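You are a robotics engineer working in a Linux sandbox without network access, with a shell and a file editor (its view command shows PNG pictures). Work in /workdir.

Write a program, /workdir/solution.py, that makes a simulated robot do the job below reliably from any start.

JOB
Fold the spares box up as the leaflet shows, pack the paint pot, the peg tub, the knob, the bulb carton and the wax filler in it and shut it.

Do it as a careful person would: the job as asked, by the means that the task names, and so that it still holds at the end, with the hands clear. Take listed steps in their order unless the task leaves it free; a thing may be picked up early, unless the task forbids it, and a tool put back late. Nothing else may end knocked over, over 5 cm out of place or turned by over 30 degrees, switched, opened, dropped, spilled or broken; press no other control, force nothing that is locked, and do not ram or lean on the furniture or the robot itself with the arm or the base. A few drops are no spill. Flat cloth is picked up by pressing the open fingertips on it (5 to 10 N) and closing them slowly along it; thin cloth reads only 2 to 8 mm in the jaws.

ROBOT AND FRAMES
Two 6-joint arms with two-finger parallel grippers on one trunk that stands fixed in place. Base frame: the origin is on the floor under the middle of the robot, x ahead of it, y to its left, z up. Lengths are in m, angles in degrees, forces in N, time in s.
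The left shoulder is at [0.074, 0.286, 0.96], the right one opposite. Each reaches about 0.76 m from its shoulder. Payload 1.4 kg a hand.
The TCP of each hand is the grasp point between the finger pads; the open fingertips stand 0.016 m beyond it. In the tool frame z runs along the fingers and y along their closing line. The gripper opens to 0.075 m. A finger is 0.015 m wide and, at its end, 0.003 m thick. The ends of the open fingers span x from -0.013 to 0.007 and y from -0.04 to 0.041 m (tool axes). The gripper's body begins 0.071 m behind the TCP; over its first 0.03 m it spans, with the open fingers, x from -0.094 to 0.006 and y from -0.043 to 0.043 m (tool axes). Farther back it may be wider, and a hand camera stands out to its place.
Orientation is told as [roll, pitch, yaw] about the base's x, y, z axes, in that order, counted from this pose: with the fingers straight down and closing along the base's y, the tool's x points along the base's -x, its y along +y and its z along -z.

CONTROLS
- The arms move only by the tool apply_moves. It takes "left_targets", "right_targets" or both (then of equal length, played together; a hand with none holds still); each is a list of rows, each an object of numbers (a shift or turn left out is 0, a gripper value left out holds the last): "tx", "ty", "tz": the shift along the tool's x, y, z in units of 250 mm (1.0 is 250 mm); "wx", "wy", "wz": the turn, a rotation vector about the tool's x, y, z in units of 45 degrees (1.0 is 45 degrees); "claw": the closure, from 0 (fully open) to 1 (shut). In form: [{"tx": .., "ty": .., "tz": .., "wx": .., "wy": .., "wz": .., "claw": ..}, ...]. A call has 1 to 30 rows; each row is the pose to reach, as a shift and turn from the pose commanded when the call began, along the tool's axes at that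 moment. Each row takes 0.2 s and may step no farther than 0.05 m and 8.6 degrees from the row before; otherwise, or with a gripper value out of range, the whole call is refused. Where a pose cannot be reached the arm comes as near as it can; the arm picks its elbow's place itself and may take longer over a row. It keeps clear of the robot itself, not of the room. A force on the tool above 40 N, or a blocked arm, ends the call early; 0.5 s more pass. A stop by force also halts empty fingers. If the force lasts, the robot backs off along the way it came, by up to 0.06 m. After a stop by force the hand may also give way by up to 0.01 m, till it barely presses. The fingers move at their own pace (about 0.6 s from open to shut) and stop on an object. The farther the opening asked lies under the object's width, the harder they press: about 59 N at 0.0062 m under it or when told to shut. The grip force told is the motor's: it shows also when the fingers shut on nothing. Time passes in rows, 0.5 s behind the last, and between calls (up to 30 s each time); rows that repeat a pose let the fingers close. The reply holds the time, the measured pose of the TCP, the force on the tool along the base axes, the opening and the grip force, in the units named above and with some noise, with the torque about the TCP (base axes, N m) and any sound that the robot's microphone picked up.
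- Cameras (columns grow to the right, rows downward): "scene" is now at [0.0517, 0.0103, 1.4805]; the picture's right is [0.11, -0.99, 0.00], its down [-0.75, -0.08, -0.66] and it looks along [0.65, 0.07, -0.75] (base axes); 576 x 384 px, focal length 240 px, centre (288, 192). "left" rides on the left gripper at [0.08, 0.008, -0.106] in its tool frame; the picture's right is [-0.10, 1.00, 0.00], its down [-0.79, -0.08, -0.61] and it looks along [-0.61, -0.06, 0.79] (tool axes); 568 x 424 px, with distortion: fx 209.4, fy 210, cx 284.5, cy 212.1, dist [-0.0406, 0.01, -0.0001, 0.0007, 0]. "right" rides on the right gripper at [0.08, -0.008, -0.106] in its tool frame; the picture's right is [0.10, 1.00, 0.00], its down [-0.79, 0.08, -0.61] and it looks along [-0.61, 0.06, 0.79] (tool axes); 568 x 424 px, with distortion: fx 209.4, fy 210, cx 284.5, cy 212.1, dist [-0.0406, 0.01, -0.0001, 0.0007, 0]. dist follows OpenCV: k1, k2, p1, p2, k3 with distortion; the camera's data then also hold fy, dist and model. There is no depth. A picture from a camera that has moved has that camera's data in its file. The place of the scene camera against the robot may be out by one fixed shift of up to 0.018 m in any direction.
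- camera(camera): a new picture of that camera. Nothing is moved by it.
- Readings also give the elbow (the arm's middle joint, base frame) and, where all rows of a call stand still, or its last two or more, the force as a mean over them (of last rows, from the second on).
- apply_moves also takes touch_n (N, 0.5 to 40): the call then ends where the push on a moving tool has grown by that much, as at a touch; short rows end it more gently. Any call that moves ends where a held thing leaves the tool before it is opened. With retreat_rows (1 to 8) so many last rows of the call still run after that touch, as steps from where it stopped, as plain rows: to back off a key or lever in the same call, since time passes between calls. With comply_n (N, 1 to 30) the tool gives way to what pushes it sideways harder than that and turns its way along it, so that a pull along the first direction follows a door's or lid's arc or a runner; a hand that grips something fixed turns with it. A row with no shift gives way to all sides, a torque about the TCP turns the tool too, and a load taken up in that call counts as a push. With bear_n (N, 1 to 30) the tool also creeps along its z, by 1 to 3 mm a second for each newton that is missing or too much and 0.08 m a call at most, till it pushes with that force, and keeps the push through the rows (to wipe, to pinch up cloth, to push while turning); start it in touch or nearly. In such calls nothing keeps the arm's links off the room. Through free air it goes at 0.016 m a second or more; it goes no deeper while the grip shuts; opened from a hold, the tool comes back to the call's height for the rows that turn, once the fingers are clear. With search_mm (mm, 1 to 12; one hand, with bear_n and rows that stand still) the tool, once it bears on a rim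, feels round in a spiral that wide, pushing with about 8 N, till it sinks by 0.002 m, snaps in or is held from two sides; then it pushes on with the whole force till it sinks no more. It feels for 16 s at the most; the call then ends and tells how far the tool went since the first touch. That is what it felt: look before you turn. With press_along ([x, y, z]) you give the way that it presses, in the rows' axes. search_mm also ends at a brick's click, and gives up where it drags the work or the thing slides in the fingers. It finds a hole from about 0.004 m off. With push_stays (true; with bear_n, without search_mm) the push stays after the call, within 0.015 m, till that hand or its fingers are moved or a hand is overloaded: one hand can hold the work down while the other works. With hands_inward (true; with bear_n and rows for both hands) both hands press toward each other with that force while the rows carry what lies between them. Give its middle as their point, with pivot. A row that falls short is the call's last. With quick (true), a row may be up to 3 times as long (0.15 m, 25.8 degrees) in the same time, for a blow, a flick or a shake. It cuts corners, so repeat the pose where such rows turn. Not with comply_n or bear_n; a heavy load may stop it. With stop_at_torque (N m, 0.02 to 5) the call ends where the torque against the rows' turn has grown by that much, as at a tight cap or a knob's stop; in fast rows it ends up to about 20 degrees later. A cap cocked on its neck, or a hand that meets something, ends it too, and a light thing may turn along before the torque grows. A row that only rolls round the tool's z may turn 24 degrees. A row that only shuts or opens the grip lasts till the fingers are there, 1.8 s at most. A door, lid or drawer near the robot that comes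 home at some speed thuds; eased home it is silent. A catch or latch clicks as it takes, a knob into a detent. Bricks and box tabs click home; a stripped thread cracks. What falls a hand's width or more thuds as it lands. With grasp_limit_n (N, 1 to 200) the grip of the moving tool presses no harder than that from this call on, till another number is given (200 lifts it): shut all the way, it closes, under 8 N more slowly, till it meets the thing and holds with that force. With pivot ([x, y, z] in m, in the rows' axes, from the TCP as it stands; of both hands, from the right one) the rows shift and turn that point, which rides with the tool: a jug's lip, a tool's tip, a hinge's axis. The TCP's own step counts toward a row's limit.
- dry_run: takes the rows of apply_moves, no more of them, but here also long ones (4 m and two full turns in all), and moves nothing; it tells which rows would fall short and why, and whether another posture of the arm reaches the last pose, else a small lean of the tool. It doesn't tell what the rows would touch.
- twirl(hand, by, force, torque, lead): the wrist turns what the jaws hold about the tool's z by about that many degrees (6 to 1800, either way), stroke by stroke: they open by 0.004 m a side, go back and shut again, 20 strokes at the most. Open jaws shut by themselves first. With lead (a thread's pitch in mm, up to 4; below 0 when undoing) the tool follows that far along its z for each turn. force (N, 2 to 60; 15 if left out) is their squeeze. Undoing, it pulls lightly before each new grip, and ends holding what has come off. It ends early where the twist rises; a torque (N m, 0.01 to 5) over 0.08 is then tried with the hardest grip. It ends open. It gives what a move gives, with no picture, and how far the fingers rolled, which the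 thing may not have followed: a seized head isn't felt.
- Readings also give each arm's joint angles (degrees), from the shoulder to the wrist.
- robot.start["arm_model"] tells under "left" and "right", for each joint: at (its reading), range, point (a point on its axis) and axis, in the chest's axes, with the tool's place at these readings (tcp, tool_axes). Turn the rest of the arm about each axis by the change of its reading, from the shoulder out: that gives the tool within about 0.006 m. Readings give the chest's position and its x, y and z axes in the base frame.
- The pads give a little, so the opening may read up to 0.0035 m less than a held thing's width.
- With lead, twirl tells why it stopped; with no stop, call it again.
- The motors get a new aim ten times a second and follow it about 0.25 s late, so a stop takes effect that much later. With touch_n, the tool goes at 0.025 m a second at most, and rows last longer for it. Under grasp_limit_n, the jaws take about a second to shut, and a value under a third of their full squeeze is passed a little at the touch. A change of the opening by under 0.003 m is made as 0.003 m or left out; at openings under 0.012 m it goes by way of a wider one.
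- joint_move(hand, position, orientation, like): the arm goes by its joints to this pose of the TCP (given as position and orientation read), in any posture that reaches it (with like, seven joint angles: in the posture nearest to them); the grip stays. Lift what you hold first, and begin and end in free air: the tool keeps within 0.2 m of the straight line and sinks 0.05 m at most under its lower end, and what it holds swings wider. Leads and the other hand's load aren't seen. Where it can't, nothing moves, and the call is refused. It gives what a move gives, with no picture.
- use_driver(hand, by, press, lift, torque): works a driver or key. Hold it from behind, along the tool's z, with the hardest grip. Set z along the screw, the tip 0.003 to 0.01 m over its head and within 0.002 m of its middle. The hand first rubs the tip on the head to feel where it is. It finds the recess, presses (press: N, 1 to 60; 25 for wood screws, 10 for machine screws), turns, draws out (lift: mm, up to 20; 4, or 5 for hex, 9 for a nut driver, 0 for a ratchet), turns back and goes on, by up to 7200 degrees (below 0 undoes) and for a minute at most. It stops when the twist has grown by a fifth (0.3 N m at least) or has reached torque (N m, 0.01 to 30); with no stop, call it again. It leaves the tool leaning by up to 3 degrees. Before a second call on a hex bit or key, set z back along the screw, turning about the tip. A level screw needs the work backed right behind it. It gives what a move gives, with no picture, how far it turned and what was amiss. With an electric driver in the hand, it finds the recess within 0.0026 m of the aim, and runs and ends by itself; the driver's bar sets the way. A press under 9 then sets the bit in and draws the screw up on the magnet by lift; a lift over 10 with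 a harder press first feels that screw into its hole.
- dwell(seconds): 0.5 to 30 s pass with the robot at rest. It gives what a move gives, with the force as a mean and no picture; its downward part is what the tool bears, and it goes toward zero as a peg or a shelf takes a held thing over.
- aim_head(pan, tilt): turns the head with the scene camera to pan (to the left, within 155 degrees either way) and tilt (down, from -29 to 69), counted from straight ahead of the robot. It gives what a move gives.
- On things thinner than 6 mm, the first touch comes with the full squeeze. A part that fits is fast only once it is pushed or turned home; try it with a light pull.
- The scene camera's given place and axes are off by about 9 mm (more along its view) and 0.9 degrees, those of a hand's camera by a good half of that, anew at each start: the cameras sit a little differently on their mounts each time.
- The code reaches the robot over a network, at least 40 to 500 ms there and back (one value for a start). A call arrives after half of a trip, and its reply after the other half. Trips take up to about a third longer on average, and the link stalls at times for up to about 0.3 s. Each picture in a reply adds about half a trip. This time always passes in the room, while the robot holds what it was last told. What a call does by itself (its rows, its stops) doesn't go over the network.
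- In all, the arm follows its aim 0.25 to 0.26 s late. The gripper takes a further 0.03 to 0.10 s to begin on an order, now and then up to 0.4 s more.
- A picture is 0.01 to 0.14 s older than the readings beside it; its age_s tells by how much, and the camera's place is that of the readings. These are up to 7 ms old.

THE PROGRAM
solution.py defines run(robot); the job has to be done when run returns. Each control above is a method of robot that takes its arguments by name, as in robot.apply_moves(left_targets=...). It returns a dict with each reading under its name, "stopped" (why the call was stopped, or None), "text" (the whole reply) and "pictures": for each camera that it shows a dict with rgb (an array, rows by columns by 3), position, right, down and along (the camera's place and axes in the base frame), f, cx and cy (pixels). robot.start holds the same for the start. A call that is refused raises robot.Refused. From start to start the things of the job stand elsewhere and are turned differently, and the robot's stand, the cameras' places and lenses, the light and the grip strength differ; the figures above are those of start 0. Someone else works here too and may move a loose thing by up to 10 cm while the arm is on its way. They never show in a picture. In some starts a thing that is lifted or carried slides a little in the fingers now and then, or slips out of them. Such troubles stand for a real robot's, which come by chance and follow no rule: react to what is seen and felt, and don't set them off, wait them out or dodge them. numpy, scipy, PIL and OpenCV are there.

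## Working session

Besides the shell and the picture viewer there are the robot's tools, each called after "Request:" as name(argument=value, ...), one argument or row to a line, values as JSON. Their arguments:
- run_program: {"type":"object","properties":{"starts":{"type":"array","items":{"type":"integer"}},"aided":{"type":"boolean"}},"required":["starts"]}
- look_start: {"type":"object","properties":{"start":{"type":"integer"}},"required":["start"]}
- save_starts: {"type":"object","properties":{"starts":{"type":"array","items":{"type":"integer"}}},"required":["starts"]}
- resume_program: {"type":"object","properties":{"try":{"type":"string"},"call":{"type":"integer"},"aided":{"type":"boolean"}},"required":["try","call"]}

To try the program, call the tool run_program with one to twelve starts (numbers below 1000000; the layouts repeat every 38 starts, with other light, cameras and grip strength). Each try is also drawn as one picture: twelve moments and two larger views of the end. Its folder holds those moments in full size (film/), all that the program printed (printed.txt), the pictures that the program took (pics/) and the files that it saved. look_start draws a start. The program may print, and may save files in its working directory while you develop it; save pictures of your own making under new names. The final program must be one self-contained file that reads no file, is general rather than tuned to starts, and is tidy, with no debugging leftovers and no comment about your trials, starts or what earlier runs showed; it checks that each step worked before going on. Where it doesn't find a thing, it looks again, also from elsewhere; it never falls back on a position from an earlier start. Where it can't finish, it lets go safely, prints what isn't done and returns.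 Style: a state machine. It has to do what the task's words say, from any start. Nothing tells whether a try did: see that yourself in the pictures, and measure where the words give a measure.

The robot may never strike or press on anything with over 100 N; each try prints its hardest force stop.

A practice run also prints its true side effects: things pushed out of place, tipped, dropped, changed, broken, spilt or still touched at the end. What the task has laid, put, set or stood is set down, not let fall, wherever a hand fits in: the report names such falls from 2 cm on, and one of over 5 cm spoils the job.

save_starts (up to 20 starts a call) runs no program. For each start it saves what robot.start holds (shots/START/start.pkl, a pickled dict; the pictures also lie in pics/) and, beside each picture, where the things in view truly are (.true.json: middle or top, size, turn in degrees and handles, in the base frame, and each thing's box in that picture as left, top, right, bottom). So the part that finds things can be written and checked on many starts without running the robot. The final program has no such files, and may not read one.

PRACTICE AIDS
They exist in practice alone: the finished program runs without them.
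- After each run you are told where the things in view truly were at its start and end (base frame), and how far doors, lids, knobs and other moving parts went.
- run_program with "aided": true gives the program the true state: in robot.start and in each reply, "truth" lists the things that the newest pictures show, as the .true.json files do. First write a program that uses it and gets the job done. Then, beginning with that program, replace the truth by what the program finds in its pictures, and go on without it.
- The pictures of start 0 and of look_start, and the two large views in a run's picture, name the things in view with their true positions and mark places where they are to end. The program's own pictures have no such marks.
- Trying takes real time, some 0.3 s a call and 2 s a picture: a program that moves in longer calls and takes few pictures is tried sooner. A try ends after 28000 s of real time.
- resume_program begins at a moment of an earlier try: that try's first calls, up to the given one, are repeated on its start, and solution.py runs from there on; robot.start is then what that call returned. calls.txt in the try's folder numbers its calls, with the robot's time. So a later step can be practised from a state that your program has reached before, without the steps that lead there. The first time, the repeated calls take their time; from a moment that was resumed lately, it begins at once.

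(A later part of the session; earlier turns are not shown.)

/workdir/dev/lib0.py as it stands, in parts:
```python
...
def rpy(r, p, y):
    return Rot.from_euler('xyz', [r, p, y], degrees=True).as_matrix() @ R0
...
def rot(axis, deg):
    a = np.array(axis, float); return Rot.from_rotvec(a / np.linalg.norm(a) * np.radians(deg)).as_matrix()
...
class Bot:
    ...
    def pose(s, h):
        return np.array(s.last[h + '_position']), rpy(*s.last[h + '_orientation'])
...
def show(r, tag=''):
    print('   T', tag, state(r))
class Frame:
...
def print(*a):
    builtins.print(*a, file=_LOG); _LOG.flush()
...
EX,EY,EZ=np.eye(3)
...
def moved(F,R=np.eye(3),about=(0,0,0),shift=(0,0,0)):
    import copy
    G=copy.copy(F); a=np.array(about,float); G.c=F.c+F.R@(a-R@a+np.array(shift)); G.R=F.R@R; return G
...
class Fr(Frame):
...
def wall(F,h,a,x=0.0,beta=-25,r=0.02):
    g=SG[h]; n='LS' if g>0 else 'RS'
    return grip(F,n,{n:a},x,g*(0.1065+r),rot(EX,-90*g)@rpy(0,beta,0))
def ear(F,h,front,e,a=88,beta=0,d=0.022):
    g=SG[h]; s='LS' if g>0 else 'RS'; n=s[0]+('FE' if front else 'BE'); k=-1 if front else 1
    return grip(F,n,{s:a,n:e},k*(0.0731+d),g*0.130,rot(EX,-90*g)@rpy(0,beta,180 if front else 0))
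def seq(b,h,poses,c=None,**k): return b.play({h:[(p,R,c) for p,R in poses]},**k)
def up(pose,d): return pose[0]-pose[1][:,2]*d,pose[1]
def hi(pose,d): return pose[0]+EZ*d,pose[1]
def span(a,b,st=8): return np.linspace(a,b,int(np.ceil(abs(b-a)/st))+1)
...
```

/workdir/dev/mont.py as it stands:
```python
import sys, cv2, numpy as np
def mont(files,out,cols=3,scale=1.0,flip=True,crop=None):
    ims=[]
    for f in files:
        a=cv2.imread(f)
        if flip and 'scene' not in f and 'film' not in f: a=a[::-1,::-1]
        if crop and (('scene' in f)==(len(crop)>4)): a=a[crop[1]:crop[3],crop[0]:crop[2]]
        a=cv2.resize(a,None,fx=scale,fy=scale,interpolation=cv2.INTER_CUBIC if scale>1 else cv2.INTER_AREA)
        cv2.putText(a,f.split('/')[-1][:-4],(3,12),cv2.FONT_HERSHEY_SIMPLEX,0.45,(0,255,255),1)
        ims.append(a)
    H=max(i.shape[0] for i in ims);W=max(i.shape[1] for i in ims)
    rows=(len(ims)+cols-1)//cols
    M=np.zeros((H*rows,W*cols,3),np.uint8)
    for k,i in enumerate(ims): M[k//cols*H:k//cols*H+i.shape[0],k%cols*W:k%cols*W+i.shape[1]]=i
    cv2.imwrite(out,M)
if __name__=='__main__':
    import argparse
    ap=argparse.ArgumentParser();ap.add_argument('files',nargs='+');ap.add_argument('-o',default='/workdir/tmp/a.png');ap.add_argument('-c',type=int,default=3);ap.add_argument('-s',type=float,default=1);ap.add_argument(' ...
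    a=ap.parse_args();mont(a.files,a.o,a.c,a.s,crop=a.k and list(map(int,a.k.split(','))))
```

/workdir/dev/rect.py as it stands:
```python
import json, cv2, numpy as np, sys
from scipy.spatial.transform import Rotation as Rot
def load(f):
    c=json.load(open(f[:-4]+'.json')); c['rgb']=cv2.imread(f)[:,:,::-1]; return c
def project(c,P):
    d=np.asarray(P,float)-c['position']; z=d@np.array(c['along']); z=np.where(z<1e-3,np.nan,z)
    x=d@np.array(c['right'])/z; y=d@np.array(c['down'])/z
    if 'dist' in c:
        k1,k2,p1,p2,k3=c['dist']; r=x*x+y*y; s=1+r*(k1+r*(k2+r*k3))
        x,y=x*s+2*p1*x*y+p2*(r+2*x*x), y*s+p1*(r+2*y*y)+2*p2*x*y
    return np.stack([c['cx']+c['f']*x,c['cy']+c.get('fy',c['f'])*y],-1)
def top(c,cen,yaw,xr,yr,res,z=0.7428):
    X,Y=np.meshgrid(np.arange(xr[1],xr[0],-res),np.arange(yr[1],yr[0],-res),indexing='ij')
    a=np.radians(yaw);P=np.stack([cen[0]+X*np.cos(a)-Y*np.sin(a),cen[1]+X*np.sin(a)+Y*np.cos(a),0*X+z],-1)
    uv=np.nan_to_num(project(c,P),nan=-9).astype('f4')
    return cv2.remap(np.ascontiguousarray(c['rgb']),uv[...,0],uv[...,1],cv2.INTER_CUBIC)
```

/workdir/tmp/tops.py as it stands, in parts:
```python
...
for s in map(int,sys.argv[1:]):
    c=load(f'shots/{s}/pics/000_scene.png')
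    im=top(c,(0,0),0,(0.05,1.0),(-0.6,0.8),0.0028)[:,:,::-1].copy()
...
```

View /workdir/start0/pics/000_scene.png

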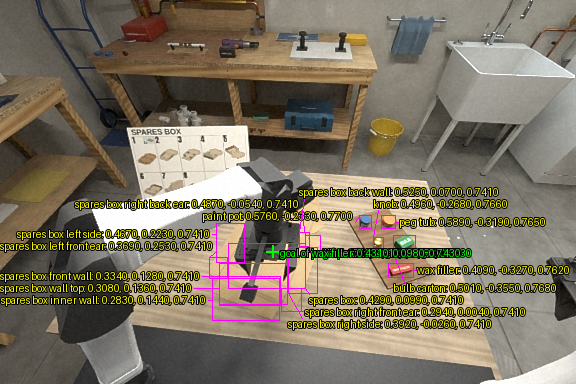

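```bash
cd /workdir; cat tmp/lay.py; python3 tmp/lay.py; ls runs/021_start14 runs/021_start14/pics; cat runs/021_start14/log.txt | head -60
```

```text
import json,numpy as np,cv2,sys
sys.path.insert(0,'dev')
from rect import *
names=set()
ims=[]
for s in range(38):
    T={}
    for k in ['scene','left','right']:
        for t in json.load(open(f'shots/{s}/pics/000_{k}.true.json'))['things']: T[t['name']]=t
    names|=set(T)
    b=T['spares box']; w=T.get('wax filler'); p=T.get('paint pot')
    L=[t for n,t in T.items() if 'leaf' in n]
    print(s,b['centre'][:2],b['yaw']+90,'wax',w and (w['centre'][:2],w['yaw']),'pot',p and p['centre'][:2],[(l.get('centre'),l.get('yaw')) for l in L])
print(names)
0 [0.429, 0.099] -17.0 wax ([0.409, -0.327], -72.0) pot [0.576, -0.233] []
1 [0.437, 0.2] 7.0 wax ([0.441, -0.18], -39.0) pot [0.531, -0.011] []
2 [0.39, 0.115] -13.0 wax ([0.591, -0.161], -136.0) pot [0.747, -0.27] []
3 [0.397, 0.215] 10.0 wax ([0.588, -0.238], 30.0) pot [0.462, -0.095] []
4 [0.382, 0.057] 13.0 wax ([0.571, -0.16], -147.0) pot [0.702, -0.299] []
5 [0.411, 0.16] 31.0 wax ([0.716, -0.173], 55.0) pot [0.542, -0.094] []
6 [0.36, 0.024] -14.0 wax ([0.485, -0.276], -85.0) pot [0.669, -0.222] []
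7 [0.364, 0.002] 5.0 wax ([0.314, -0.248], -144.0) pot [0.453, -0.379] []
8 [0.439, 0.185] -11.0 wax ([0.459, -0.186], -58.0) pot [0.6, -0.056] []
9 [0.334, 0.22] 28.0 wax ([0.672, -0.086], 94.0) pot [0.488, -0.136] []
10 [0.37, 0.186] 20.0 wax ([0.434, -0.087], -99.0) pot [0.625, -0.079] []
11 [0.274, 0.184] 1.0 wax ([0.404, -0.256], -41.0) pot [0.499, -0.09] []
12 [0.418, 0.291] -22.0 wax ([0.484, -0.011], -137.0) pot [0.64, -0.123] []
13 [0.348, 0.065] -8.0 wax ([0.451, -0.347], -41.0) pot [0.548, -0.182] []
14 [0.395, 0.037] 16.0 wax ([0.518, -0.221], -95.0) pot [0.708, -0.201] []
15 [0.397, 0.159] 55.0 wax ([0.637, -0.365], 48.0) pot [0.473, -0.267] []
16 [0.311, -0.02] 5.0 wax ([0.582, -0.331], 85.0) pot [0.392, -0.35] []
17 [0.432, 0.04] -21.0 wax ([0.477, -0.406], -12.0) pot [0.482, -0.215] []
18 [0.366, 0.2] 5.0 wax ([0.617, -0.264], 31.0) pot [0.489, -0.122] []
19 [0.338, 0.176] 9.0 wax ([0.553, -0.184], 6.0) pot [0.496, -0.001] []
20 [0.278, 0.117] 43.0 wax ([0.646, -0.015], 108.0) pot [0.479, -0.109] []
21 [0.387, 0.06] 19.0 wax ([0.556, -0.336], 1.0) pot [0.515, -0.149] []
22 [0.334, 0.183] 5.0 wax ([0.643, -0.084], 107.0) pot [0.474, -0.173] []
23 [0.314, -0.001] 2.0 wax ([0.457, -0.402], 8.0) pot [0.395, -0.221] []
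24 [0.47, 0.116] 17.0 wax ([0.634, -0.14], 133.0) pot [0.521, -0.294] []
25 [0.307, 0.136] -24.0 wax ([0.45, -0.214], -101.0) pot [0.641, -0.214] []
26 [0.403, 0.176] 29.0 wax ([0.719, -0.152], 65.0) pot [0.534, -0.106] []
27 [0.409, 0.165] -8.0 wax ([0.603, -0.296], 38.0) pot [0.459, -0.171] []
28 [0.328, 0.154] 6.0 wax ([0.466, -0.241], -34.0) pot [0.542, -0.065] []
29 [0.387, 0.06] 10.0 wax ([0.489, -0.193], -146.0) pot [0.624, -0.329] []
30 [0.341, 0.218] 8.0 wax ([0.651, 0.008], 101.0) pot [0.474, -0.064] []
31 [0.332, 0.071] -19.0 wax ([0.341, -0.206], -108.0) pot [0.531, -0.229] []
32 [0.307, 0.061] 2.0 wax ([0.607, -0.216], 142.0) pot [0.52, -0.386] []
33 [0.365, 0.234] 24.0 wax ([0.65, -0.096], 68.0) pot [0.462, -0.062] []
34 [0.412, 0.201] 5.0 wax ([0.424, -0.197], -56.0) pot [0.559, -0.062] []
35 [0.418, -0.012] -17.0 wax ([0.422, -0.252], -134.0) pot [0.582, -0.357] []
36 [0.373, 0.126] 49.0 wax ([0.683, 0.01], 160.0) pot [0.653, -0.179] []
37 [0.372, 0.035] -10.0 wax ([0.311, -0.206], -132.0) pot [0.476, -0.303] []
{'spares box back wall', 'spares box right back ear', 'spares box right lid wing', 'spares board', 'spares box lid', 'spares box left front ear', 'spares box left side', 'wax filler', 'spares box right side', 'spares box right front ear', 'spares box inside', 'spares box left lid wing', 'spares box inner wall', 'knob', 'peg tub', 'bulb carton', 'spares box wall top', 'spares box front wall', 'spares box', 'paint pot', 'spares box left back ear'}
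runs/021_start14:
calls.txt
film
film.png
log.txt
pics
printed.txt
solution.py

runs/021_start14/pics:
166_scene.json
166_scene.png
top 133 got 131.6 wait 10 n 1 rest 77.9 77.9 ([0.377, 0.077, 0.742], -74.0, 0) LBE=-1 LFE=-1 LS=78 RS=1
top 133 got 131.9 wait 30 n 1 rest 77.9 77.9 LBE=-1 LFE=-1 LS=78 RS=1
top 133 got 132.0 wait 30 n 3 rest 77.9 77.9 LBE=-1 LFE=-1 LS=78 RS=1
```

```bash
cd /workdir; ls runs/003_start0/pics runs/004_start0/pics runs/005_start0/pics | grep png | tr '\n' ' '; cat shots/14/pics/000_scene.true.json | python3 -c "
import json,sys
d=json.load(sys.stdin)
for k,v in d.items():
    if k!='things': print(k,v)
for t in d['things']: print({k:v for k,v in t.items() if k!='box'})"
```

```text
000_left.png 000_right.png 000_scene.png 002_scene.png 004_scene.png 006_left.png 008_left.png 011_left.png 000_left.png 000_right.png 000_scene.png 004_left.png 006_left.png 008_left.png 011_left.png 013_left.png 015_left.png 018_left.png 020_left.png 023_left.png 000_left.png 000_right.png 000_scene.png 004_left.png 006_left.png 008_left.png 011_left.png 013_left.png 015_left.png 019_left.png 021_left.png 024_left.png 028_left.png 029_scene.png 031_left.png 034_left.png time_s 0.0
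{'name': 'spares box', 'centre': [0.395, 0.037, 0.741], 'size': [0.213, 0.153, 0.003], 'yaw': -74.0, 'tilt': 0, 'foot_top_z': [0.74, 0.743]}
{'name': 'paint pot', 'centre': [0.708, -0.201, 0.77], 'size': [0.036, 0.036, 0.036], 'yaw': -90.0, 'tilt': 0, 'foot_top_z': [0.752, 0.788]}
{'name': 'spares box inside', 'top': [0.396, 0.037, 0.743], 'size': [0.186, 0.116], 'yaw': -74.0}
{'name': 'peg tub', 'centre': [0.686, -0.285, 0.765], 'size': [0.042, 0.042, 0.027], 'yaw': -90.0, 'tilt': 0, 'foot_top_z': [0.752, 0.779]}
{'name': 'knob', 'centre': [0.621, -0.201, 0.766], 'size': [0.03, 0.03, 0.028], 'yaw': -90.0, 'tilt': 0, 'foot_top_z': [0.752, 0.78]}
{'name': 'bulb carton', 'centre': [0.591, -0.283, 0.768], 'size': [0.052, 0.034, 0.032], 'yaw': -82.0, 'tilt': 0, 'foot_top_z': [0.752, 0.784]}
{'name': 'wax filler', 'centre': [0.518, -0.221, 0.762], 'size': [0.068, 0.022, 0.02], 'yaw': -95.0, 'tilt': 0, 'foot_top_z': [0.752, 0.772]}
{'name': 'spares box wall top', 'centre': [0.272, 0.002, 0.741], 'moves': 'turns', 'axis': [-0.28, 0.96, 0.0], 'pivot': [0.276, 0.003, 0.741], 'now': -0.0, 'shut_open': [90.0, 0.0]}
{'name': 'spares box front wall', 'centre': [0.298, 0.009, 0.741], 'moves': 'turns', 'axis': [-0.28, 0.96, 0.0], 'pivot': [0.321, 0.016, 0.741], 'now': -0.0, 'shut_open': [90.0, 0.0]}
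{'name': 'spares box inner wall', 'centre': [0.247, -0.006, 0.741], 'handles': [[0.233, -0.01, 0.741]], 'moves': 'turns', 'axis': [-0.28, 0.96, 0.0], 'pivot': [0.269, 0.001, 0.741], 'now': 0.0, 'shut_open': [90.0, 0.0]}
{'name': 'spares box left front ear', 'centre': [0.26, 0.133, 0.741], 'handles': [[0.241, 0.118, 0.741]], 'moves': 'turns', 'axis': [-0.28, 0.96, 0.0], 'pivot': [0.288, 0.142, 0.741], 'now': -0.0, 'shut_open': [90.0, 0.0]}
{'name': 'spares box right front ear', 'centre': [0.332, -0.116, 0.741], 'handles': [[0.309, -0.119, 0.741]], 'moves': 'turns', 'axis': [-0.28, 0.96, 0.0], 'pivot': [0.361, -0.109, 0.741], 'now': -0.0, 'shut_open': [90.0, 0.0]}
{'name': 'spares box left side', 'centre': [0.358, 0.162, 0.741], 'moves': 'turns', 'axis': [0.96, 0.28, 0.0], 'pivot': [0.365, 0.139, 0.741], 'now': 0.0, 'shut_open': [90.0, 0.0]}
{'name': 'spares box right side', 'centre': [0.431, -0.088, 0.741], 'moves': 'turns', 'axis': [-0.96, -0.28, 0.0], 'pivot': [0.424, -0.065, 0.741], 'now': 0.0, 'shut_open': [90.0, 0.0]}
{'name': 'spares box back wall', 'centre': [0.491, 0.065, 0.741], 'moves': 'turns', 'axis': [0.28, -0.96, 0.0], 'pivot': [0.468, 0.058, 0.741], 'now': -0.0, 'shut_open': [90.0, 0.0]}
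{'name': 'spares box left back ear', 'centre': [0.454, 0.189, 0.741], 'handles': [[0.476, 0.186, 0.741]], 'moves': 'turns', 'axis': [0.28, -0.96, 0.0], 'pivot': [0.429, 0.183, 0.741], 'now': 0.0, 'shut_open': [90.0, 0.0]}
```

View /workdir/runs/021_start14/pics/166_scene.png

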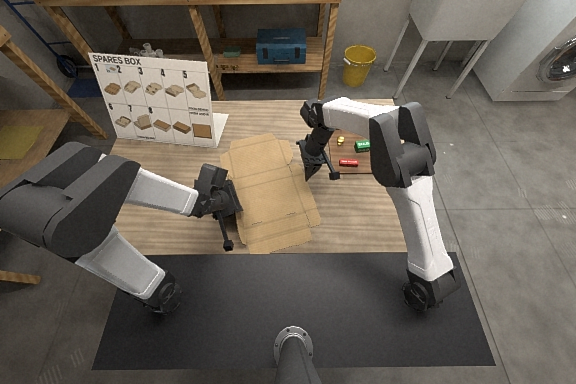

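```bash
cd /workdir; python3 dev/mont.py runs/005_start0/pics/0{04,06,08,11,13,15,19,21,24,28,31,34}_left.png -c 4 -s 0.5
```

```text
(no output)
```

View /workdir/tmp/a.png

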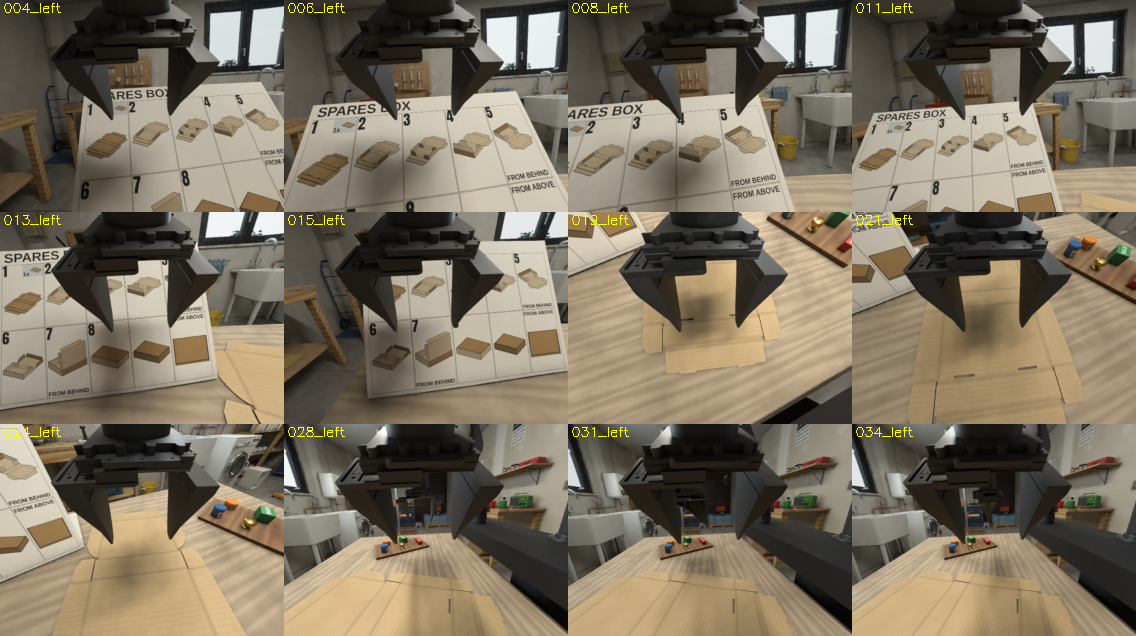

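```bash
cd /workdir; python3 - <<'E'
import cv2,numpy as np
a=cv2.imread('runs/005_start0/pics/008_left.png')[::-1,::-1][220:400,0:480]
b=cv2.imread('runs/005_start0/pics/013_left.png')[::-1,::-1][210:390,0:480]
cv2.imwrite('tmp/a.png',cv2.resize(np.vstack([a,b]),None,fx=2.6,fy=2.6,interpolation=cv2.INTER_CUBIC))
E
```

```text
(no output)
```

View /workdir/tmp/a.png

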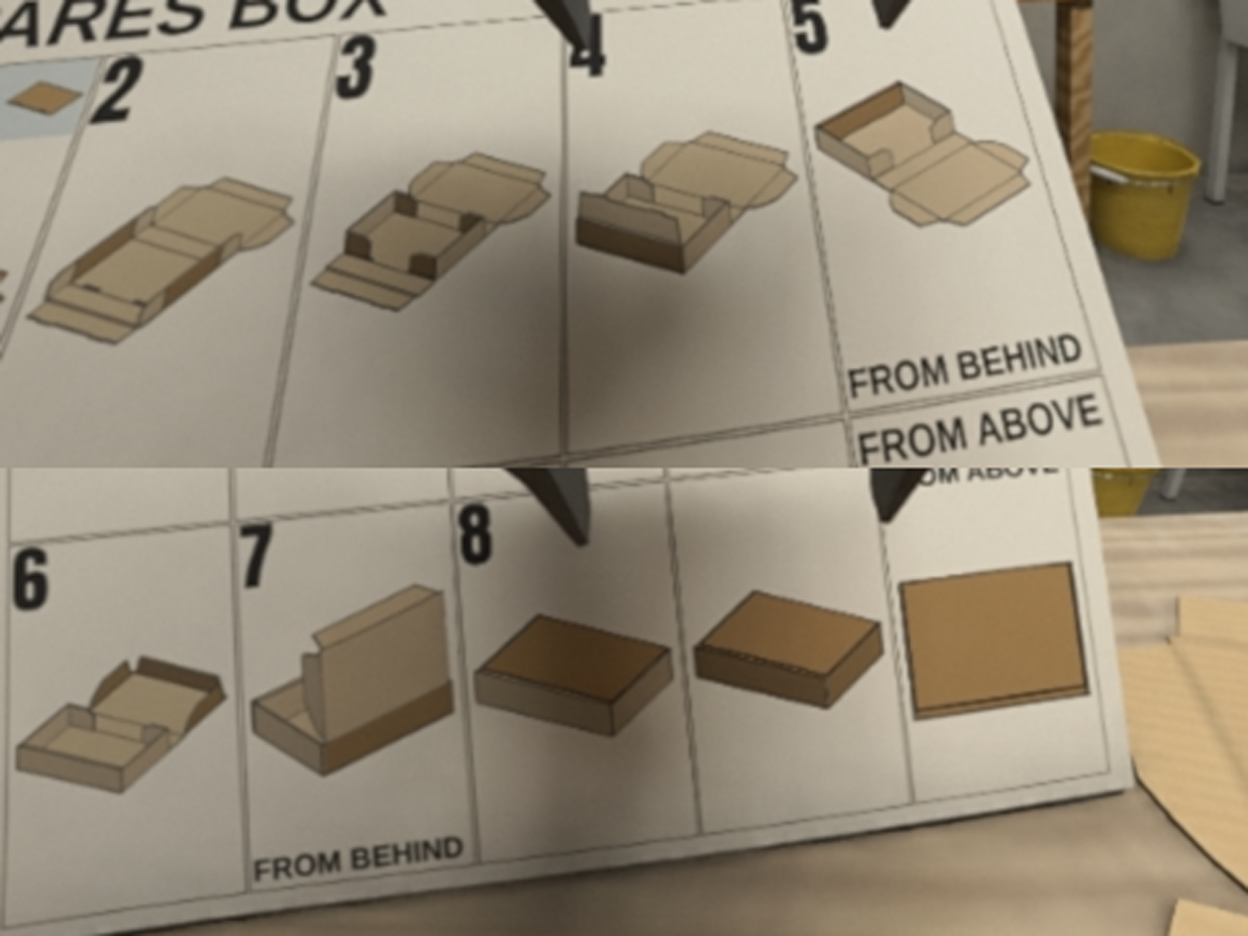

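```bash
cd /workdir; cat tmp/tops.py; cat > tmp/lay2.py <<'E'
import json,numpy as np,cv2,sys
sys.path.insert(0,'dev')
from rect import *
ims=[]
for s in range(38):
    c=load(f'shots/{s}/pics/000_scene.png')
    a=top(c,(0,0),0,(0.15,0.95),(-0.5,0.8),0.006,z=0.74)[:,:,::-1].copy()
    for x in (0.3,0.5,0.7): cv2.line(a,(0,int((0.95-x)/0.006)),(4,int((0.95-x)/0.006)),(0,0,255),1)
    for x in (0.3,0.5,0.7):
        for y in (-0.2,0,0.2,0.4,0.6): cv2.circle(a,(int((0.8-y)/0.006),int((0.95-x)/0.006)),1,(255,0,0) if y else (0,0,255),-1)
    cv2.putText(a,str(s),(3,14),cv2.FONT_HERSHEY_SIMPLEX,0.5,(0,255,255),1)
    ims.append(a)
while len(ims)%6: ims.append(0*ims[0])
cv2.imwrite('tmp/a.png',np.vstack([np.hstack(ims[i:i+6]) for i in range(0,len(ims),6)]))
E
python3 tmp/lay2.py
```

```text
import sys; sys.path.insert(0,'dev')
from rect import *
ims=[]
for s in map(int,sys.argv[1:]):
    c=load(f'shots/{s}/pics/000_scene.png')
    im=top(c,(0,0),0,(0.05,1.0),(-0.6,0.8),0.0028)[:,:,::-1].copy()
    T={}
    for k in ['scene','left','right']:
        for t in json.load(open(f'shots/{s}/pics/000_{k}.true.json'))['things']: T[t['name']]=t
    b=T['spares box'];a=np.radians(b['yaw']+90)
    px=lambda x,y:(int((0.8-y)/0.0028),int((1.0-x)/0.0028))
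    half=[(-.1755,.102),(-.1335,.102),(-.1335,.152),(.126,.152),(.126,.102),(.18,.138),(.245,.138),(.267,.1),(.307,.086)]
    P=half+[(x,-y) for x,y in half[::-1]]
    P=[px(b['centre'][0]+x*np.cos(a)-y*np.sin(a),b['centre'][1]+x*np.sin(a)+y*np.cos(a)) for x,y in P]
    cv2.polylines(im,[np.array(P)],True,(0,0,255),1)
    for y in (.3,-.3): cv2.circle(im,px(.06,y),int(.5/.0028),(255,0,0),1)
    cv2.putText(im,str(s),(5,20),0,0.7,(0,255,255),2); ims.append(im)
n=3
cv2.imwrite('tmp/a.png',np.vstack([np.hstack(ims[i:i+n]) for i in range(0,len(ims),n)]))
```

View /workdir/tmp/a.png

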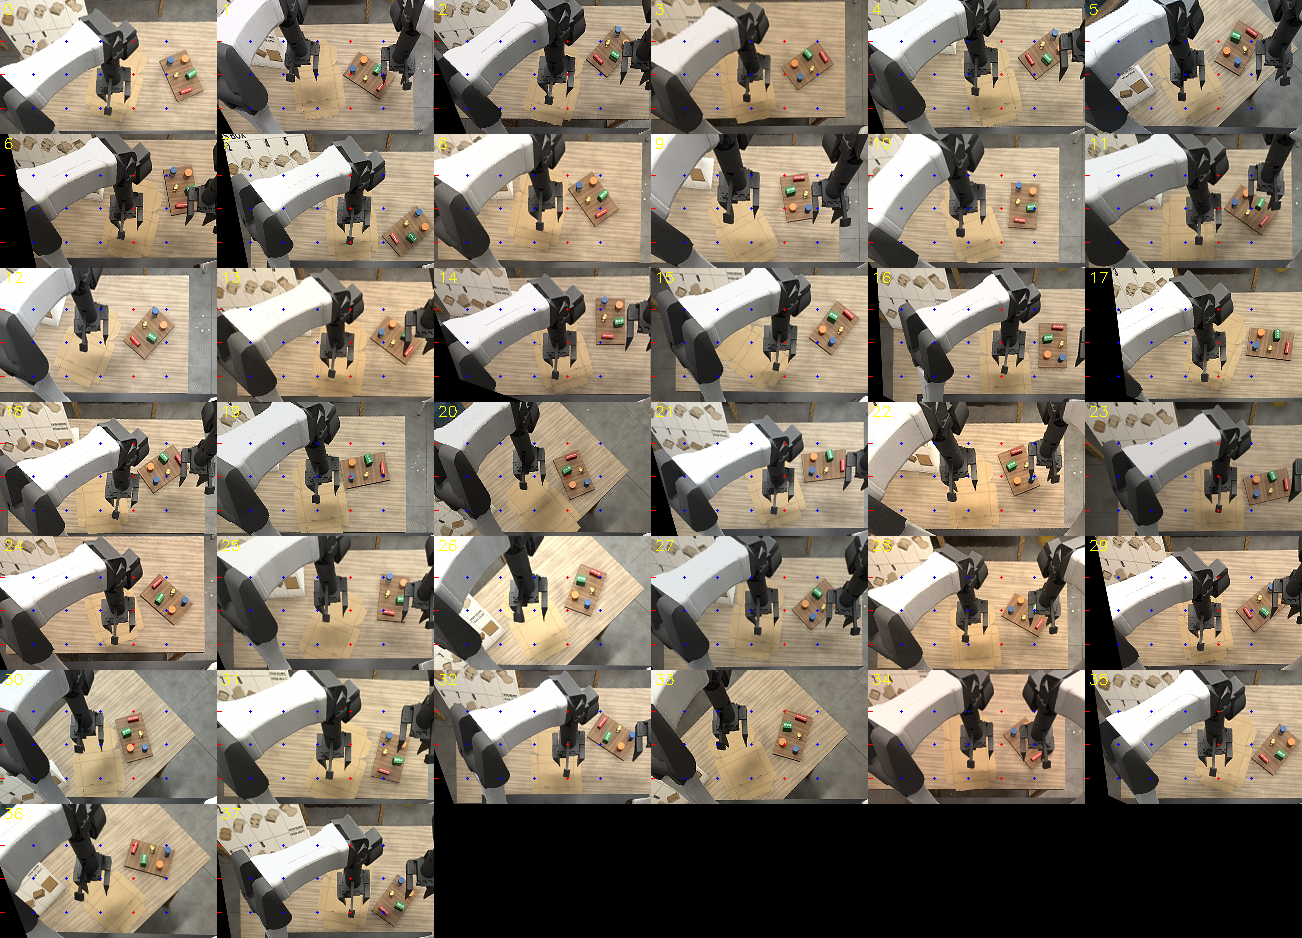

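```bash
cd /workdir
cat dev/lib0.py - > solution.py <<'E'
def run(robot):
    b = Bot(robot)
    cam=lambda c: robot.camera(camera=c)
    F=Frame(cam('scene'))
    L,Rr='left','right'
    seq(b,L,[wall(F,L,78,0.01,-15)],0.5,quiet=True); seq(b,L,[wall(F,L,78,0.01,-15)],1,quiet=True)
    F=Fr(0.39,0.05,10)
    seq(b,L,[wall(F,L,78,0.01,-15)])
    seq(b,L,[wall(moved(F,rot(EX,-22),(0,0.1065,0)),L,78,0.01,-15)])
    F2=moved(F,rot(EX,-15),(0,0.1065,0))
    P=wall(F2,Rr,32,r=0.018)
    seq(b,Rr,[hi(up(P,0.07),0.04),up(P,0.06),P],0.1); cam(Rr)
    r=seq(b,Rr,[P],1); cam(Rr)
    if r['right_finger_gap']<0.001 and r['t']>100: return
    P=b.cmd[L]; seq(b,L,[P],0.4,quiet=True); seq(b,L,[up(P,0.05),hi(up(P,0.1),0.03)],quiet=True)
    seq(b,L,[(np.array([0.36,0.34,0.9]),rpy(0,-15,0))],quiet=True)
    seq(b,Rr,[wall(F,Rr,a,r=0.018) for a in span(55,136)]); show(robot.dwell(seconds=8))
    F=Fr(0.42,0.05,10)
    seq(b,Rr,[wall(F,Rr,a,r=0.018) for a in span(130,84)])
    F=Frame(cam('scene'))
    for front in (1,0):
        e0=45 if front else 25
        P=ear(F,L,front,e0,a=80)
        seq(b,L,[hi(P,0.08),up(P,0.04),P],0.2); cam(L); seq(b,L,[P],1)
        seq(b,L,[ear(F,L,front,e,a=82) for e in span(e0,138 if front else 130)]); show(robot.dwell(seconds=6)); cam(L)
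        seq(b,L,[ear(F,L,front,e,a=82) for e in span(130,85)],quiet=True)
        P=b.cmd[L]; seq(b,L,[P],0.6,quiet=True); seq(b,L,[hi(P,0.07)])
    cam('scene')
E
python3 dev/fake.py 14 solution.py "d['spares box'].update(centre=[.42,.05,.74],yaw=-80)"; cut -c1-150 log.txt
```

```text
4 l [376 163 776] lag [0 0 0] [0 0 0] F [0 0 1] g0.0  ([0.42, 0.05, 0.74], -80, 0) 
5 l [374 176 771] lag [0 0 0] [0 0 0] F [0 0 1] g0.0  
6 r [404 -70 820] lag [0 0 0] [0 0 0] F [ 0 -1  0] g67.5  
8 r [404 -70 820] lag [0 0 0] [0 0 0] F [ 0 -1  0] g0.0  
13 r [398 -33 764] lag [0 0 0] [0 0 0] F [ 0 -1  0] g0.0  
   T  
15 r [432 -59 774] lag [0 0 0] [0 0 0] F [ 0 -1  0] g0.0  
17 l [316 131 783] lag [0 0 0] [0 0 0] F [0 0 1] g60.0  
19 l [316 131 783] lag [0 0 0] [0 0 0] F [0 0 1] g0.0  
20 l [347 136 783] lag [0 0 0] [0 0 0] F [0 0 1] g0.0  
   T  
25 l [330 126 854] lag [0 0 0] [0 0 0] F [0 0 1] g30.0  
26 l [494 169 782] lag [0 0 0] [0 0 0] F [0 0 1] g60.0  
28 l [494 169 782] lag [0 0 0] [0 0 0] F [0 0 1] g0.0  
29 l [462 154 783] lag [0 0 0] [0 0 0] F [0 0 1] g0.0  
   T  
34 l [478 152 854] lag [0 0 0] [0 0 0] F [0 0 1] g30.0  
```

Request:
resume_program(
  try="021_start14",
  call=158,
  aided=true,
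)

```text
start 14: the program ran to its end; ended at 383 s after 9 calls; force stops 0; side effects: spares left side is still touched; picture: runs/025_start14/film.png
truly, at the start (base frame, m): spares box middle [0.395, 0.037, 0.741], turned -74.0 degrees; paint pot middle [0.708, -0.201, 0.77], turned -90.0 degrees; spares box inside top [0.396, 0.037, 0.743], turned -74.0 degrees; peg tub middle [0.686, -0.285, 0.765], turned -90.0 degrees; knob middle [0.621, -0.201, 0.766], turned -90.0 degrees; bulb carton middle [0.591, -0.283, 0.768], turned -82.0 degrees; wax filler middle [0.518, -0.221, 0.762], turned -95.0 degrees; spares box wall top middle [0.272, 0.002, 0.741], turned to -0.0 degrees (shut 90.0, open 0.0); spares box front wall middle [0.298, 0.009, 0.741], turned to -0.0 degrees (shut 90.0, open 0.0); spares box inner wall middle [0.247, -0.006, 0.741], turned to 0.0 degrees (shut 90.0, open 0.0); spares box left front ear middle [0.26, 0.133, 0.741], turned to -0.0 degrees (shut 90.0, open 0.0); spares box right front ear middle [0.332, -0.116, 0.741], turned to -0.0 degrees (shut 90.0, open 0.0); spares box left side middle [0.358, 0.162, 0.741], turned to 0.0 degrees (shut 90.0, open 0.0); spares box right side middle [0.431, -0.088, 0.741], turned to 0.0 degrees (shut 90.0, open 0.0); spares box back wall middle [0.491, 0.065, 0.741], turned to -0.0 degrees (shut 90.0, open 0.0); spares box left back ear middle [0.454, 0.189, 0.741], turned to 0.0 degrees (shut 90.0, open 0.0)
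truly, at the end (base frame, m): spares box middle [0.391, 0.051, 0.742], turned -80.0 degrees; paint pot middle [0.708, -0.201, 0.77], turned -90.0 degrees; spares box inside top [0.393, 0.051, 0.743], turned -80.0 degrees; peg tub middle [0.686, -0.285, 0.765], turned -90.0 degrees; knob middle [0.621, -0.201, 0.766], turned -90.0 degrees; bulb carton middle [0.591, -0.283, 0.768], turned -82.0 degrees; wax filler middle [0.518, -0.221, 0.762], turned -95.0 degrees; spares box left side middle [0.37, 0.168, 0.761], turned to 56.7 degrees (shut 90.0, open 0.0); spares box right side middle [0.414, -0.078, 0.742], turned to 0.9 degrees (shut 90.0, open 0.0); spares box left back ear middle [0.468, 0.186, 0.761], turned to -0.7 degrees (shut 90.0, open 0.0); spares box left front ear middle [0.269, 0.151, 0.761], turned to -0.8 degrees (shut 90.0, open 0.0); spares box right front ear middle [0.313, -0.095, 0.742], turned to 0.1 degrees (shut 90.0, open 0.0); spares box right back ear middle [0.512, -0.06, 0.742], turned to 0.3 degrees (shut 90.0, open 0.0); spares box back wall middle [0.49, 0.068, 0.742], turned to -0.0 degrees (shut 90.0, open 0.0); spares box front wall middle [0.292, 0.033, 0.742], turned to 0.2 degrees (shut 90.0, open 0.0); spares box wall top middle [0.266, 0.028, 0.742], turned to -0.1 degrees (shut 90.0, open 0.0)
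truly, parts that move: spares box wall top turns from 90 (shut) to 0 (open) degrees: -0 at the start, -0.1 to -0 on the way, -0.1 at the end; spares box front wall turns from 90 (shut) to 0 (open) degrees: -0 at the start, -0 to 0.2 on the way, 0.2 at the end; spares box inner wall turns from 90 (shut) to 0 (open) degrees: 0 at the start, 0 to 0 on the way, 0 at the end; spares box left front ear turns from 90 (shut) to 0 (open) degrees: -0 at the start, -0.8 to -0 on the way, -0.8 at the end; spares box right front ear turns from 90 (shut) to 0 (open) degrees: -0 at the start, -0 to 0.1 on the way, 0.1 at the end; spares box left side turns from 90 (shut) to 0 (open) degrees: 0 at the start, 0 to 78.5 on the way, 56.7 at the end; spares box right side turns from 90 (shut) to 0 (open) degrees: 0 at the start, 0 to 0.9 on the way, 0.9 at the end; spares box back wall turns from 90 (shut) to 0 (open) degrees: -0 at the start, -0.1 to -0 on the way, -0 at the end
```

```bash
cd /workdir; cat runs/025_start14/log.txt; ls runs/025_start14/pics; python3 dev/mont.py runs/025_start14/pics/*right.png -c 2
```

```text
378 l [375 165 776] lag [ 1 -2  0] [0 0 0] F [-1  2  1] g1.9  ([0.391, 0.055, 0.742], -80.0, 0) LBE=-1 LFE=-1 LS=78 RS=1
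379 l [374 175 772] lag [ 0  1 -1] [0 0 0] F [0 0 1] g1.9  ([0.391, 0.051, 0.742], -80.0, 0) LBE=-1 LFE=-1 LS=57 RS=1
382 r [405 -73 821] lag [ 0  3 -1] [0 0 0] F [-2 -2  2] g67.8  LBE=-1 LFE=-1 LS=57 RS=1
383 r [405 -73 821] lag [-1  3  0] [0 0 0] F [-1 -1  1] g0.0  LBE=-1 LFE=-1 LS=57 RS=1
198_scene.json
198_scene.png
204_right.json
204_right.png
206_right.json
206_right.png
```

View /workdir/tmp/a.png

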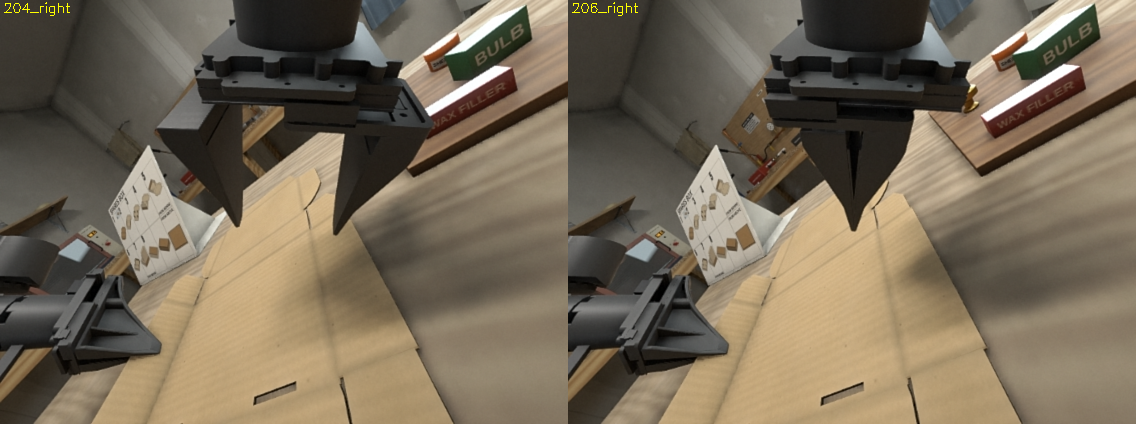

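```bash
cd /workdir; cat dev/lib0.py - > solution.py <<'E'
def run(robot):
    b = Bot(robot)
    cam=lambda c: robot.camera(camera=c)
    F=Frame(cam('scene'))
    L,Rr='left','right'
    def W(F,a,c=None,**k): return seq(b,L,[wall(F,L,a,0.01,-15)],c,**k)
    W(F,78,0.5,quiet=True); W(F,78,1,quiet=True)
    F=Fr(0.39,0.05,10); W(F,78)
    for a in (65,57,45,35):
        W(F,a); show(cam('scene'),a)
        W(F,78,quiet=True); W(F,78,0.5,quiet=True); show(cam('scene'),'free'); W(F,78,1,quiet=True)
    for a in (90,60):
        W(moved(F,shift=(0,0,0.12)),a); show(cam('scene'),'air'); print(robot.dwell(seconds=2)['left_contact_force'])
    W(F,90); show(cam('scene'),'down');W(F,90,0.5,quiet=True); show(cam('scene'),'free')
    print(robot.dwell(seconds=2)['left_contact_force'])
E
python3 dev/fake.py 14 >/dev/null; tail -1 log.txt
```

```text
[-0.2, -0.2, 0.9]
```

Request:
resume_program(
  try="021_start14",
  call=158,
  aided=true,
)

```text
start 14: the program ran to its end; ended at 411 s after 39 calls; force stops 0; side effects: none; picture: runs/026_start14/film.png
truly, at the start (base frame, m): spares box middle [0.395, 0.037, 0.741], turned -74.0 degrees; paint pot middle [0.708, -0.201, 0.77], turned -90.0 degrees; spares box inside top [0.396, 0.037, 0.743], turned -74.0 degrees; peg tub middle [0.686, -0.285, 0.765], turned -90.0 degrees; knob middle [0.621, -0.201, 0.766], turned -90.0 degrees; bulb carton middle [0.591, -0.283, 0.768], turned -82.0 degrees; wax filler middle [0.518, -0.221, 0.762], turned -95.0 degrees; spares box wall top middle [0.272, 0.002, 0.741], turned to -0.0 degrees (shut 90.0, open 0.0); spares box front wall middle [0.298, 0.009, 0.741], turned to -0.0 degrees (shut 90.0, open 0.0); spares box inner wall middle [0.247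, -0.006, 0.741], turned to 0.0 degrees (shut 90.0, open 0.0); spares box left front ear middle [0.26, 0.133, 0.741], turned to -0.0 degrees (shut 90.0, open 0.0); spares box right front ear middle [0.332, -0.116, 0.741], turned to -0.0 degrees (shut 90.0, open 0.0); spares box left side middle [0.358, 0.162, 0.741], turned to 0.0 degrees (shut 90.0, open 0.0); spares box right side middle [0.431, -0.088, 0.741], turned to 0.0 degrees (shut 90.0, open 0.0); spares box back wall middle [0.491, 0.065, 0.741], turned to -0.0 degrees (shut 90.0, open 0.0); spares box left back ear middle [0.454, 0.189, 0.741], turned to 0.0 degrees (shut 90.0, open 0.0)
truly, at the end (base frame, m): spares box middle [0.393, 0.054, 0.742], turned -80.0 degrees; paint pot middle [0.708, -0.201, 0.77], turned -90.0 degrees; spares box inside top [0.395, 0.054, 0.743], turned -80.0 degrees; peg tub middle [0.686, -0.285, 0.765], turned -90.0 degrees; knob middle [0.621, -0.201, 0.766], turned -90.0 degrees; bulb carton middle [0.591, -0.283, 0.768], turned -82.0 degrees; wax filler middle [0.518, -0.221, 0.762], turned -95.0 degrees; spares box left side middle [0.374, 0.165, 0.764], turned to 74.2 degrees (shut 90.0, open 0.0); spares box right side middle [0.415, -0.074, 0.742], turned to 0.8 degrees (shut 90.0, open 0.0); spares box left back ear middle [0.472, 0.182, 0.764], turned to -0.7 degrees (shut 90.0, open 0.0); spares box left front ear middle [0.273, 0.149, 0.764], turned to -0.8 degrees (shut 90.0, open 0.0); spares box right back ear middle [0.513, -0.057, 0.742], turned to 0.4 degrees (shut 90.0, open 0.0); spares box right front ear middle [0.314, -0.091, 0.742], turned to 0.1 degrees (shut 90.0, open 0.0); spares box back wall middle [0.492, 0.071, 0.742], turned to -0.0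 degrees (shut 90.0, open 0.0); spares box front wall middle [0.294, 0.037, 0.742], turned to 0.1 degrees (shut 90.0, open 0.0); spares box wall top middle [0.268, 0.033, 0.742], turned to -0.1 degrees (shut 90.0, open 0.0)
truly, parts that move: spares box wall top turns from 90 (shut) to 0 (open) degrees: -0 at the start, -0.1 to -0 on the way, -0.1 at the end; spares box front wall turns from 90 (shut) to 0 (open) degrees: -0 at the start, -0 to 0.2 on the way, 0.1 at the end; spares box inner wall turns from 90 (shut) to 0 (open) degrees: 0 at the start, 0 to 0 on the way, 0 at the end; spares box left front ear turns from 90 (shut) to 0 (open) degrees: -0 at the start, -0.8 to -0 on the way, -0.8 at the end; spares box right front ear turns from 90 (shut) to 0 (open) degrees: -0 at the start, -0 to 0.1 on the way, 0.1 at the end; spares box left side turns from 90 (shut) to 0 (open) degrees: 0 at the start, 0 to 89.9 on the way, 74.2 at the end; spares box right side turns from 90 (shut) to 0 (open) degrees: 0 at the start, 0 to 0.9 on the way, 0.8 at the end; spares box back wall turns from 90 (shut) to 0 (open) degrees: -0 at the start, -0.7 to 0.1 on the way, -0 at the end
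```

```bash
cd /workdir; cat runs/026_start14/log.txt
```

```text
378 l [375 165 776] lag [ 1 -2  0] [0 0 0] F [-1  1  0] g1.9  ([0.392, 0.055, 0.742], -80.0, 0) LBE=-1 LFE=-1 LS=79 RS=1
379 l [376 170 774] lag [-1  1 -1] [0 0 0] F [0 0 1] g1.9  ([0.391, 0.051, 0.742], -80.0, 0) LBE=-1 LFE=-1 LS=66 RS=1
   T 65 LBE=-1 LFE=-1 LS=66 RS=1
   T free ([0.391, 0.052, 0.742], -80.0, 0) LBE=-1 LFE=-1 LS=78 RS=1
383 l [376 174 773] lag [-2  0 -1] [0 0 0] F [ 0 -1  0] g1.9  ([0.393, 0.05, 0.742], -80.0, 0) LBE=-1 LFE=-1 LS=58 RS=1
   T 57 LBE=-1 LFE=-1 LS=58 RS=1
   T free ([0.392, 0.052, 0.742], -80.0, 0) LBE=-1 LFE=-1 LS=78 RS=1
388 l [375 180 769] lag [-2  0 -2] [0 0 0] F [-1 -1 -1] g1.9  ([0.393, 0.049, 0.742], -80.0, 0) LBE=-1 LFE=-1 LS=45 RS=1
   T 45 LBE=-1 LFE=-1 LS=45 RS=1
   T free ([0.392, 0.051, 0.742], -80.0, 0) LBE=-1 LFE=-1 LS=78 RS=1
394 l [375 183 764] lag [-3  1 -2] [0 0 0] F [ 0 -1  0] g1.9  ([0.395, 0.048, 0.742], -80.0, 0) LBE=-1 LFE=-1 LS=36 RS=1
   T 35 LBE=-1 LFE=-1 LS=36 RS=1
   T free ([0.393, 0.051, 0.742], -80.0, 0) LBE=-1 LFE=-1 LS=76 RS=1
399 l [376 157 892] lag [ 1 -1  5] [ 0 -1  0] F [ 1  1 -1] g1.9  ([0.385, 0.064, 0.809], -81.0, 26) BW=-1 LBE=-1 LFE=-1 LS=65 RS=1
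   T air BW=-1 LBE=-1 LFE=-1 LS=65 RS=1
[0.2, -0.5, -1.1]
403 l [372 174 888] lag [ 2 -1  4] [-1 -1  0] F [ 2  0 -1] g1.9  ([0.386, 0.062, 0.809], -81.0, 26) BW=-1 LBE=-1 LFE=-1 LS=36 RS=1
   T air BW=-1 LBE=-1 LFE=-1 LS=36 RS=1
[1.8, 0.2, -0.1]
408 l [378 157 778] lag [-1 -2 -1] [1 0 0] F [-2  1  1] g1.9  ([0.393, 0.054, 0.742], -80.0, 0) LBE=-1 LFE=-1 LS=90 RS=1
   T down LBE=-1 LFE=-1 LS=90 RS=1
   T free LBE=-1 LFE=-1 LS=74 RS=1
[-1.1, -0.1, 0.7]
```

```bash
cd /workdir; cat dev/lib0.py - > solution.py <<'E'
def run(robot):
    b = Bot(robot)
    cam=lambda c: robot.camera(camera=c)
    F=Frame(cam('scene'))
    L,Rr='left','right'
    def W(F,a,c=None,**k): return seq(b,L,[wall(F,L,a,0.01,-15)],c,**k)
    W(F,78,0.5,quiet=True); W(F,78,1,quiet=True)
    F=Fr(0.39,0.08,10); W(F,78)
    A=[78,60,45,60,78,95,110,125,110,95,78]
    def sweep(G):
        out=[]
        for a in A:
            r=W(G,a,quiet=True); r=robot.dwell(seconds=0.5); p,R=b.pose(L)
            out.append([a,G.R[:,0]@r['left_ft_torque'],*(G.R.T@r['left_contact_force'])[1:],G.R[:,0]@Rot.from_matrix(b.cmd[L][1]@R.T).as_rotvec(degrees=True)])
        return np.array(out)
    a=sweep(F)
    W(F,78,0.5,quiet=True); G=moved(F,shift=(0,0,0.06)); W(G,78,quiet=True); c=sweep(G); W(F,78,quiet=True); W(F,78,1,quiet=True)
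    print(np.c_[a[:,0],(a-c)[:,1:]].round(2))
    for a in (78,50,25,10):
        W(moved(F,shift=(0,0,0.24)),a,quiet=True); show(cam('scene'),a); print(robot.dwell(seconds=2)['left_contact_force'])
E
python3 dev/fake.py 14 >/dev/null; tail -1 log.txt
```

```text
[-0.2, -0.2, 0.9]
```

Request:
resume_program(
  try="021_start14",
  call=158,
  aided=true,
)

```text
start 14: the program ran to its end; ended at 445 s after 64 calls; force stops 0; side effects: spares left side is still touched; spares does not stay where it was left; picture: runs/027_start14/film.png
truly, at the start (base frame, m): spares box middle [0.395, 0.037, 0.741], turned -74.0 degrees; paint pot middle [0.708, -0.201, 0.77], turned -90.0 degrees; spares box inside top [0.396, 0.037, 0.743], turned -74.0 degrees; peg tub middle [0.686, -0.285, 0.765], turned -90.0 degrees; knob middle [0.621, -0.201, 0.766], turned -90.0 degrees; bulb carton middle [0.591, -0.283, 0.768], turned -82.0 degrees; wax filler middle [0.518, -0.221, 0.762], turned -95.0 degrees; spares box wall top middle [0.272, 0.002, 0.741], turned to -0.0 degrees (shut 90.0, open 0.0); spares box front wall middle [0.298, 0.009, 0.741], turned to -0.0 degrees (shut 90.0, open 0.0); spares box inner wall middle [0.247, -0.006, 0.741], turned to 0.0 degrees (shut 90.0, open 0.0); spares box left front ear middle [0.26, 0.133, 0.741], turned to -0.0 degrees (shut 90.0, open 0.0); spares box right front ear middle [0.332, -0.116, 0.741], turned to -0.0 degrees (shut 90.0, open 0.0); spares box left side middle [0.358, 0.162, 0.741], turned to 0.0 degrees (shut 90.0, open 0.0); spares box right side middle [0.431, -0.088, 0.741], turned to 0.0 degrees (shut 90.0, open 0.0); spares box back wall middle [0.491, 0.065, 0.741], turned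 to -0.0 degrees (shut 90.0, open 0.0); spares box left back ear middle [0.454, 0.189, 0.741], turned to 0.0 degrees (shut 90.0, open 0.0)
truly, at the end (base frame, m): spares box middle [0.396, 0.089, 0.93], turned -79.0 degrees; paint pot middle [0.708, -0.201, 0.77], turned -90.0 degrees; spares box inside top [0.397, 0.088, 0.932], turned -79.0 degrees; peg tub middle [0.686, -0.285, 0.765], turned -90.0 degrees; knob middle [0.621, -0.201, 0.766], turned -90.0 degrees; bulb carton middle [0.591, -0.283, 0.768], turned -82.0 degrees; wax filler middle [0.518, -0.221, 0.762], turned -95.0 degrees; spares box left side middle [0.374, 0.205, 0.982], turned to -15.0 degrees (shut 90.0, open 0.0); spares box right side middle [0.417, -0.026, 0.873], turned to 0.8 degrees (shut 90.0, open 0.0); spares box left back ear middle [0.472, 0.224, 0.98], turned to -0.7 degrees (shut 90.0, open 0.0); spares box left front ear middle [0.273, 0.186, 0.982], turned to -0.8 degrees (shut 90.0, open 0.0); spares box right back ear middle [0.515, -0.007, 0.872], turned to 0.1 degrees (shut 90.0, open 0.0); spares box right front ear middle [0.316, -0.046, 0.874], turned to 0.1 degrees (shut 90.0, open 0.0); spares box back wall middle [0.494, 0.108, 0.929], turned to -0.8 degrees (shut 90.0, open 0.0); spares box front wall middle [0.297, 0.07, 0.931], turned to 0.2 degrees (shut 90.0, open 0.0); spares box wall top middle [0.271, 0.064, 0.932], turned to -0.1 degrees (shut 90.0, open 0.0)
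truly, parts that move: spares box wall top turns from 90 (shut) to 0 (open) degrees: -0 at the start, -0.1 to -0 on the way, -0.1 at the end; spares box front wall turns from 90 (shut) to 0 (open) degrees: -0 at the start, -0 to 0.2 on the way, 0.2 at the end; spares box inner wall turns from 90 (shut) to 0 (open) degrees: 0 at the start, 0 to 0 on the way, 0 at the end; spares box left front ear turns from 90 (shut) to 0 (open) degrees: -0 at the start, -0.8 to -0 on the way, -0.8 at the end; spares box right front ear turns from 90 (shut) to 0 (open) degrees: -0 at the start, -0 to 0.1 on the way, 0.1 at the end; spares box left side turns from 90 (shut) to 0 (open) degrees: 0 at the start, -15 to 123.8 on the way, -15 at the end; spares box right side turns from 90 (shut) to 0 (open) degrees: 0 at the start, 0 to 0.9 on the way, 0.8 at the end; spares box back wall turns from 90 (shut) to 0 (open) degrees: -0 at the start, -0.8 to 0.1 on the way, -0.8 at the end
```

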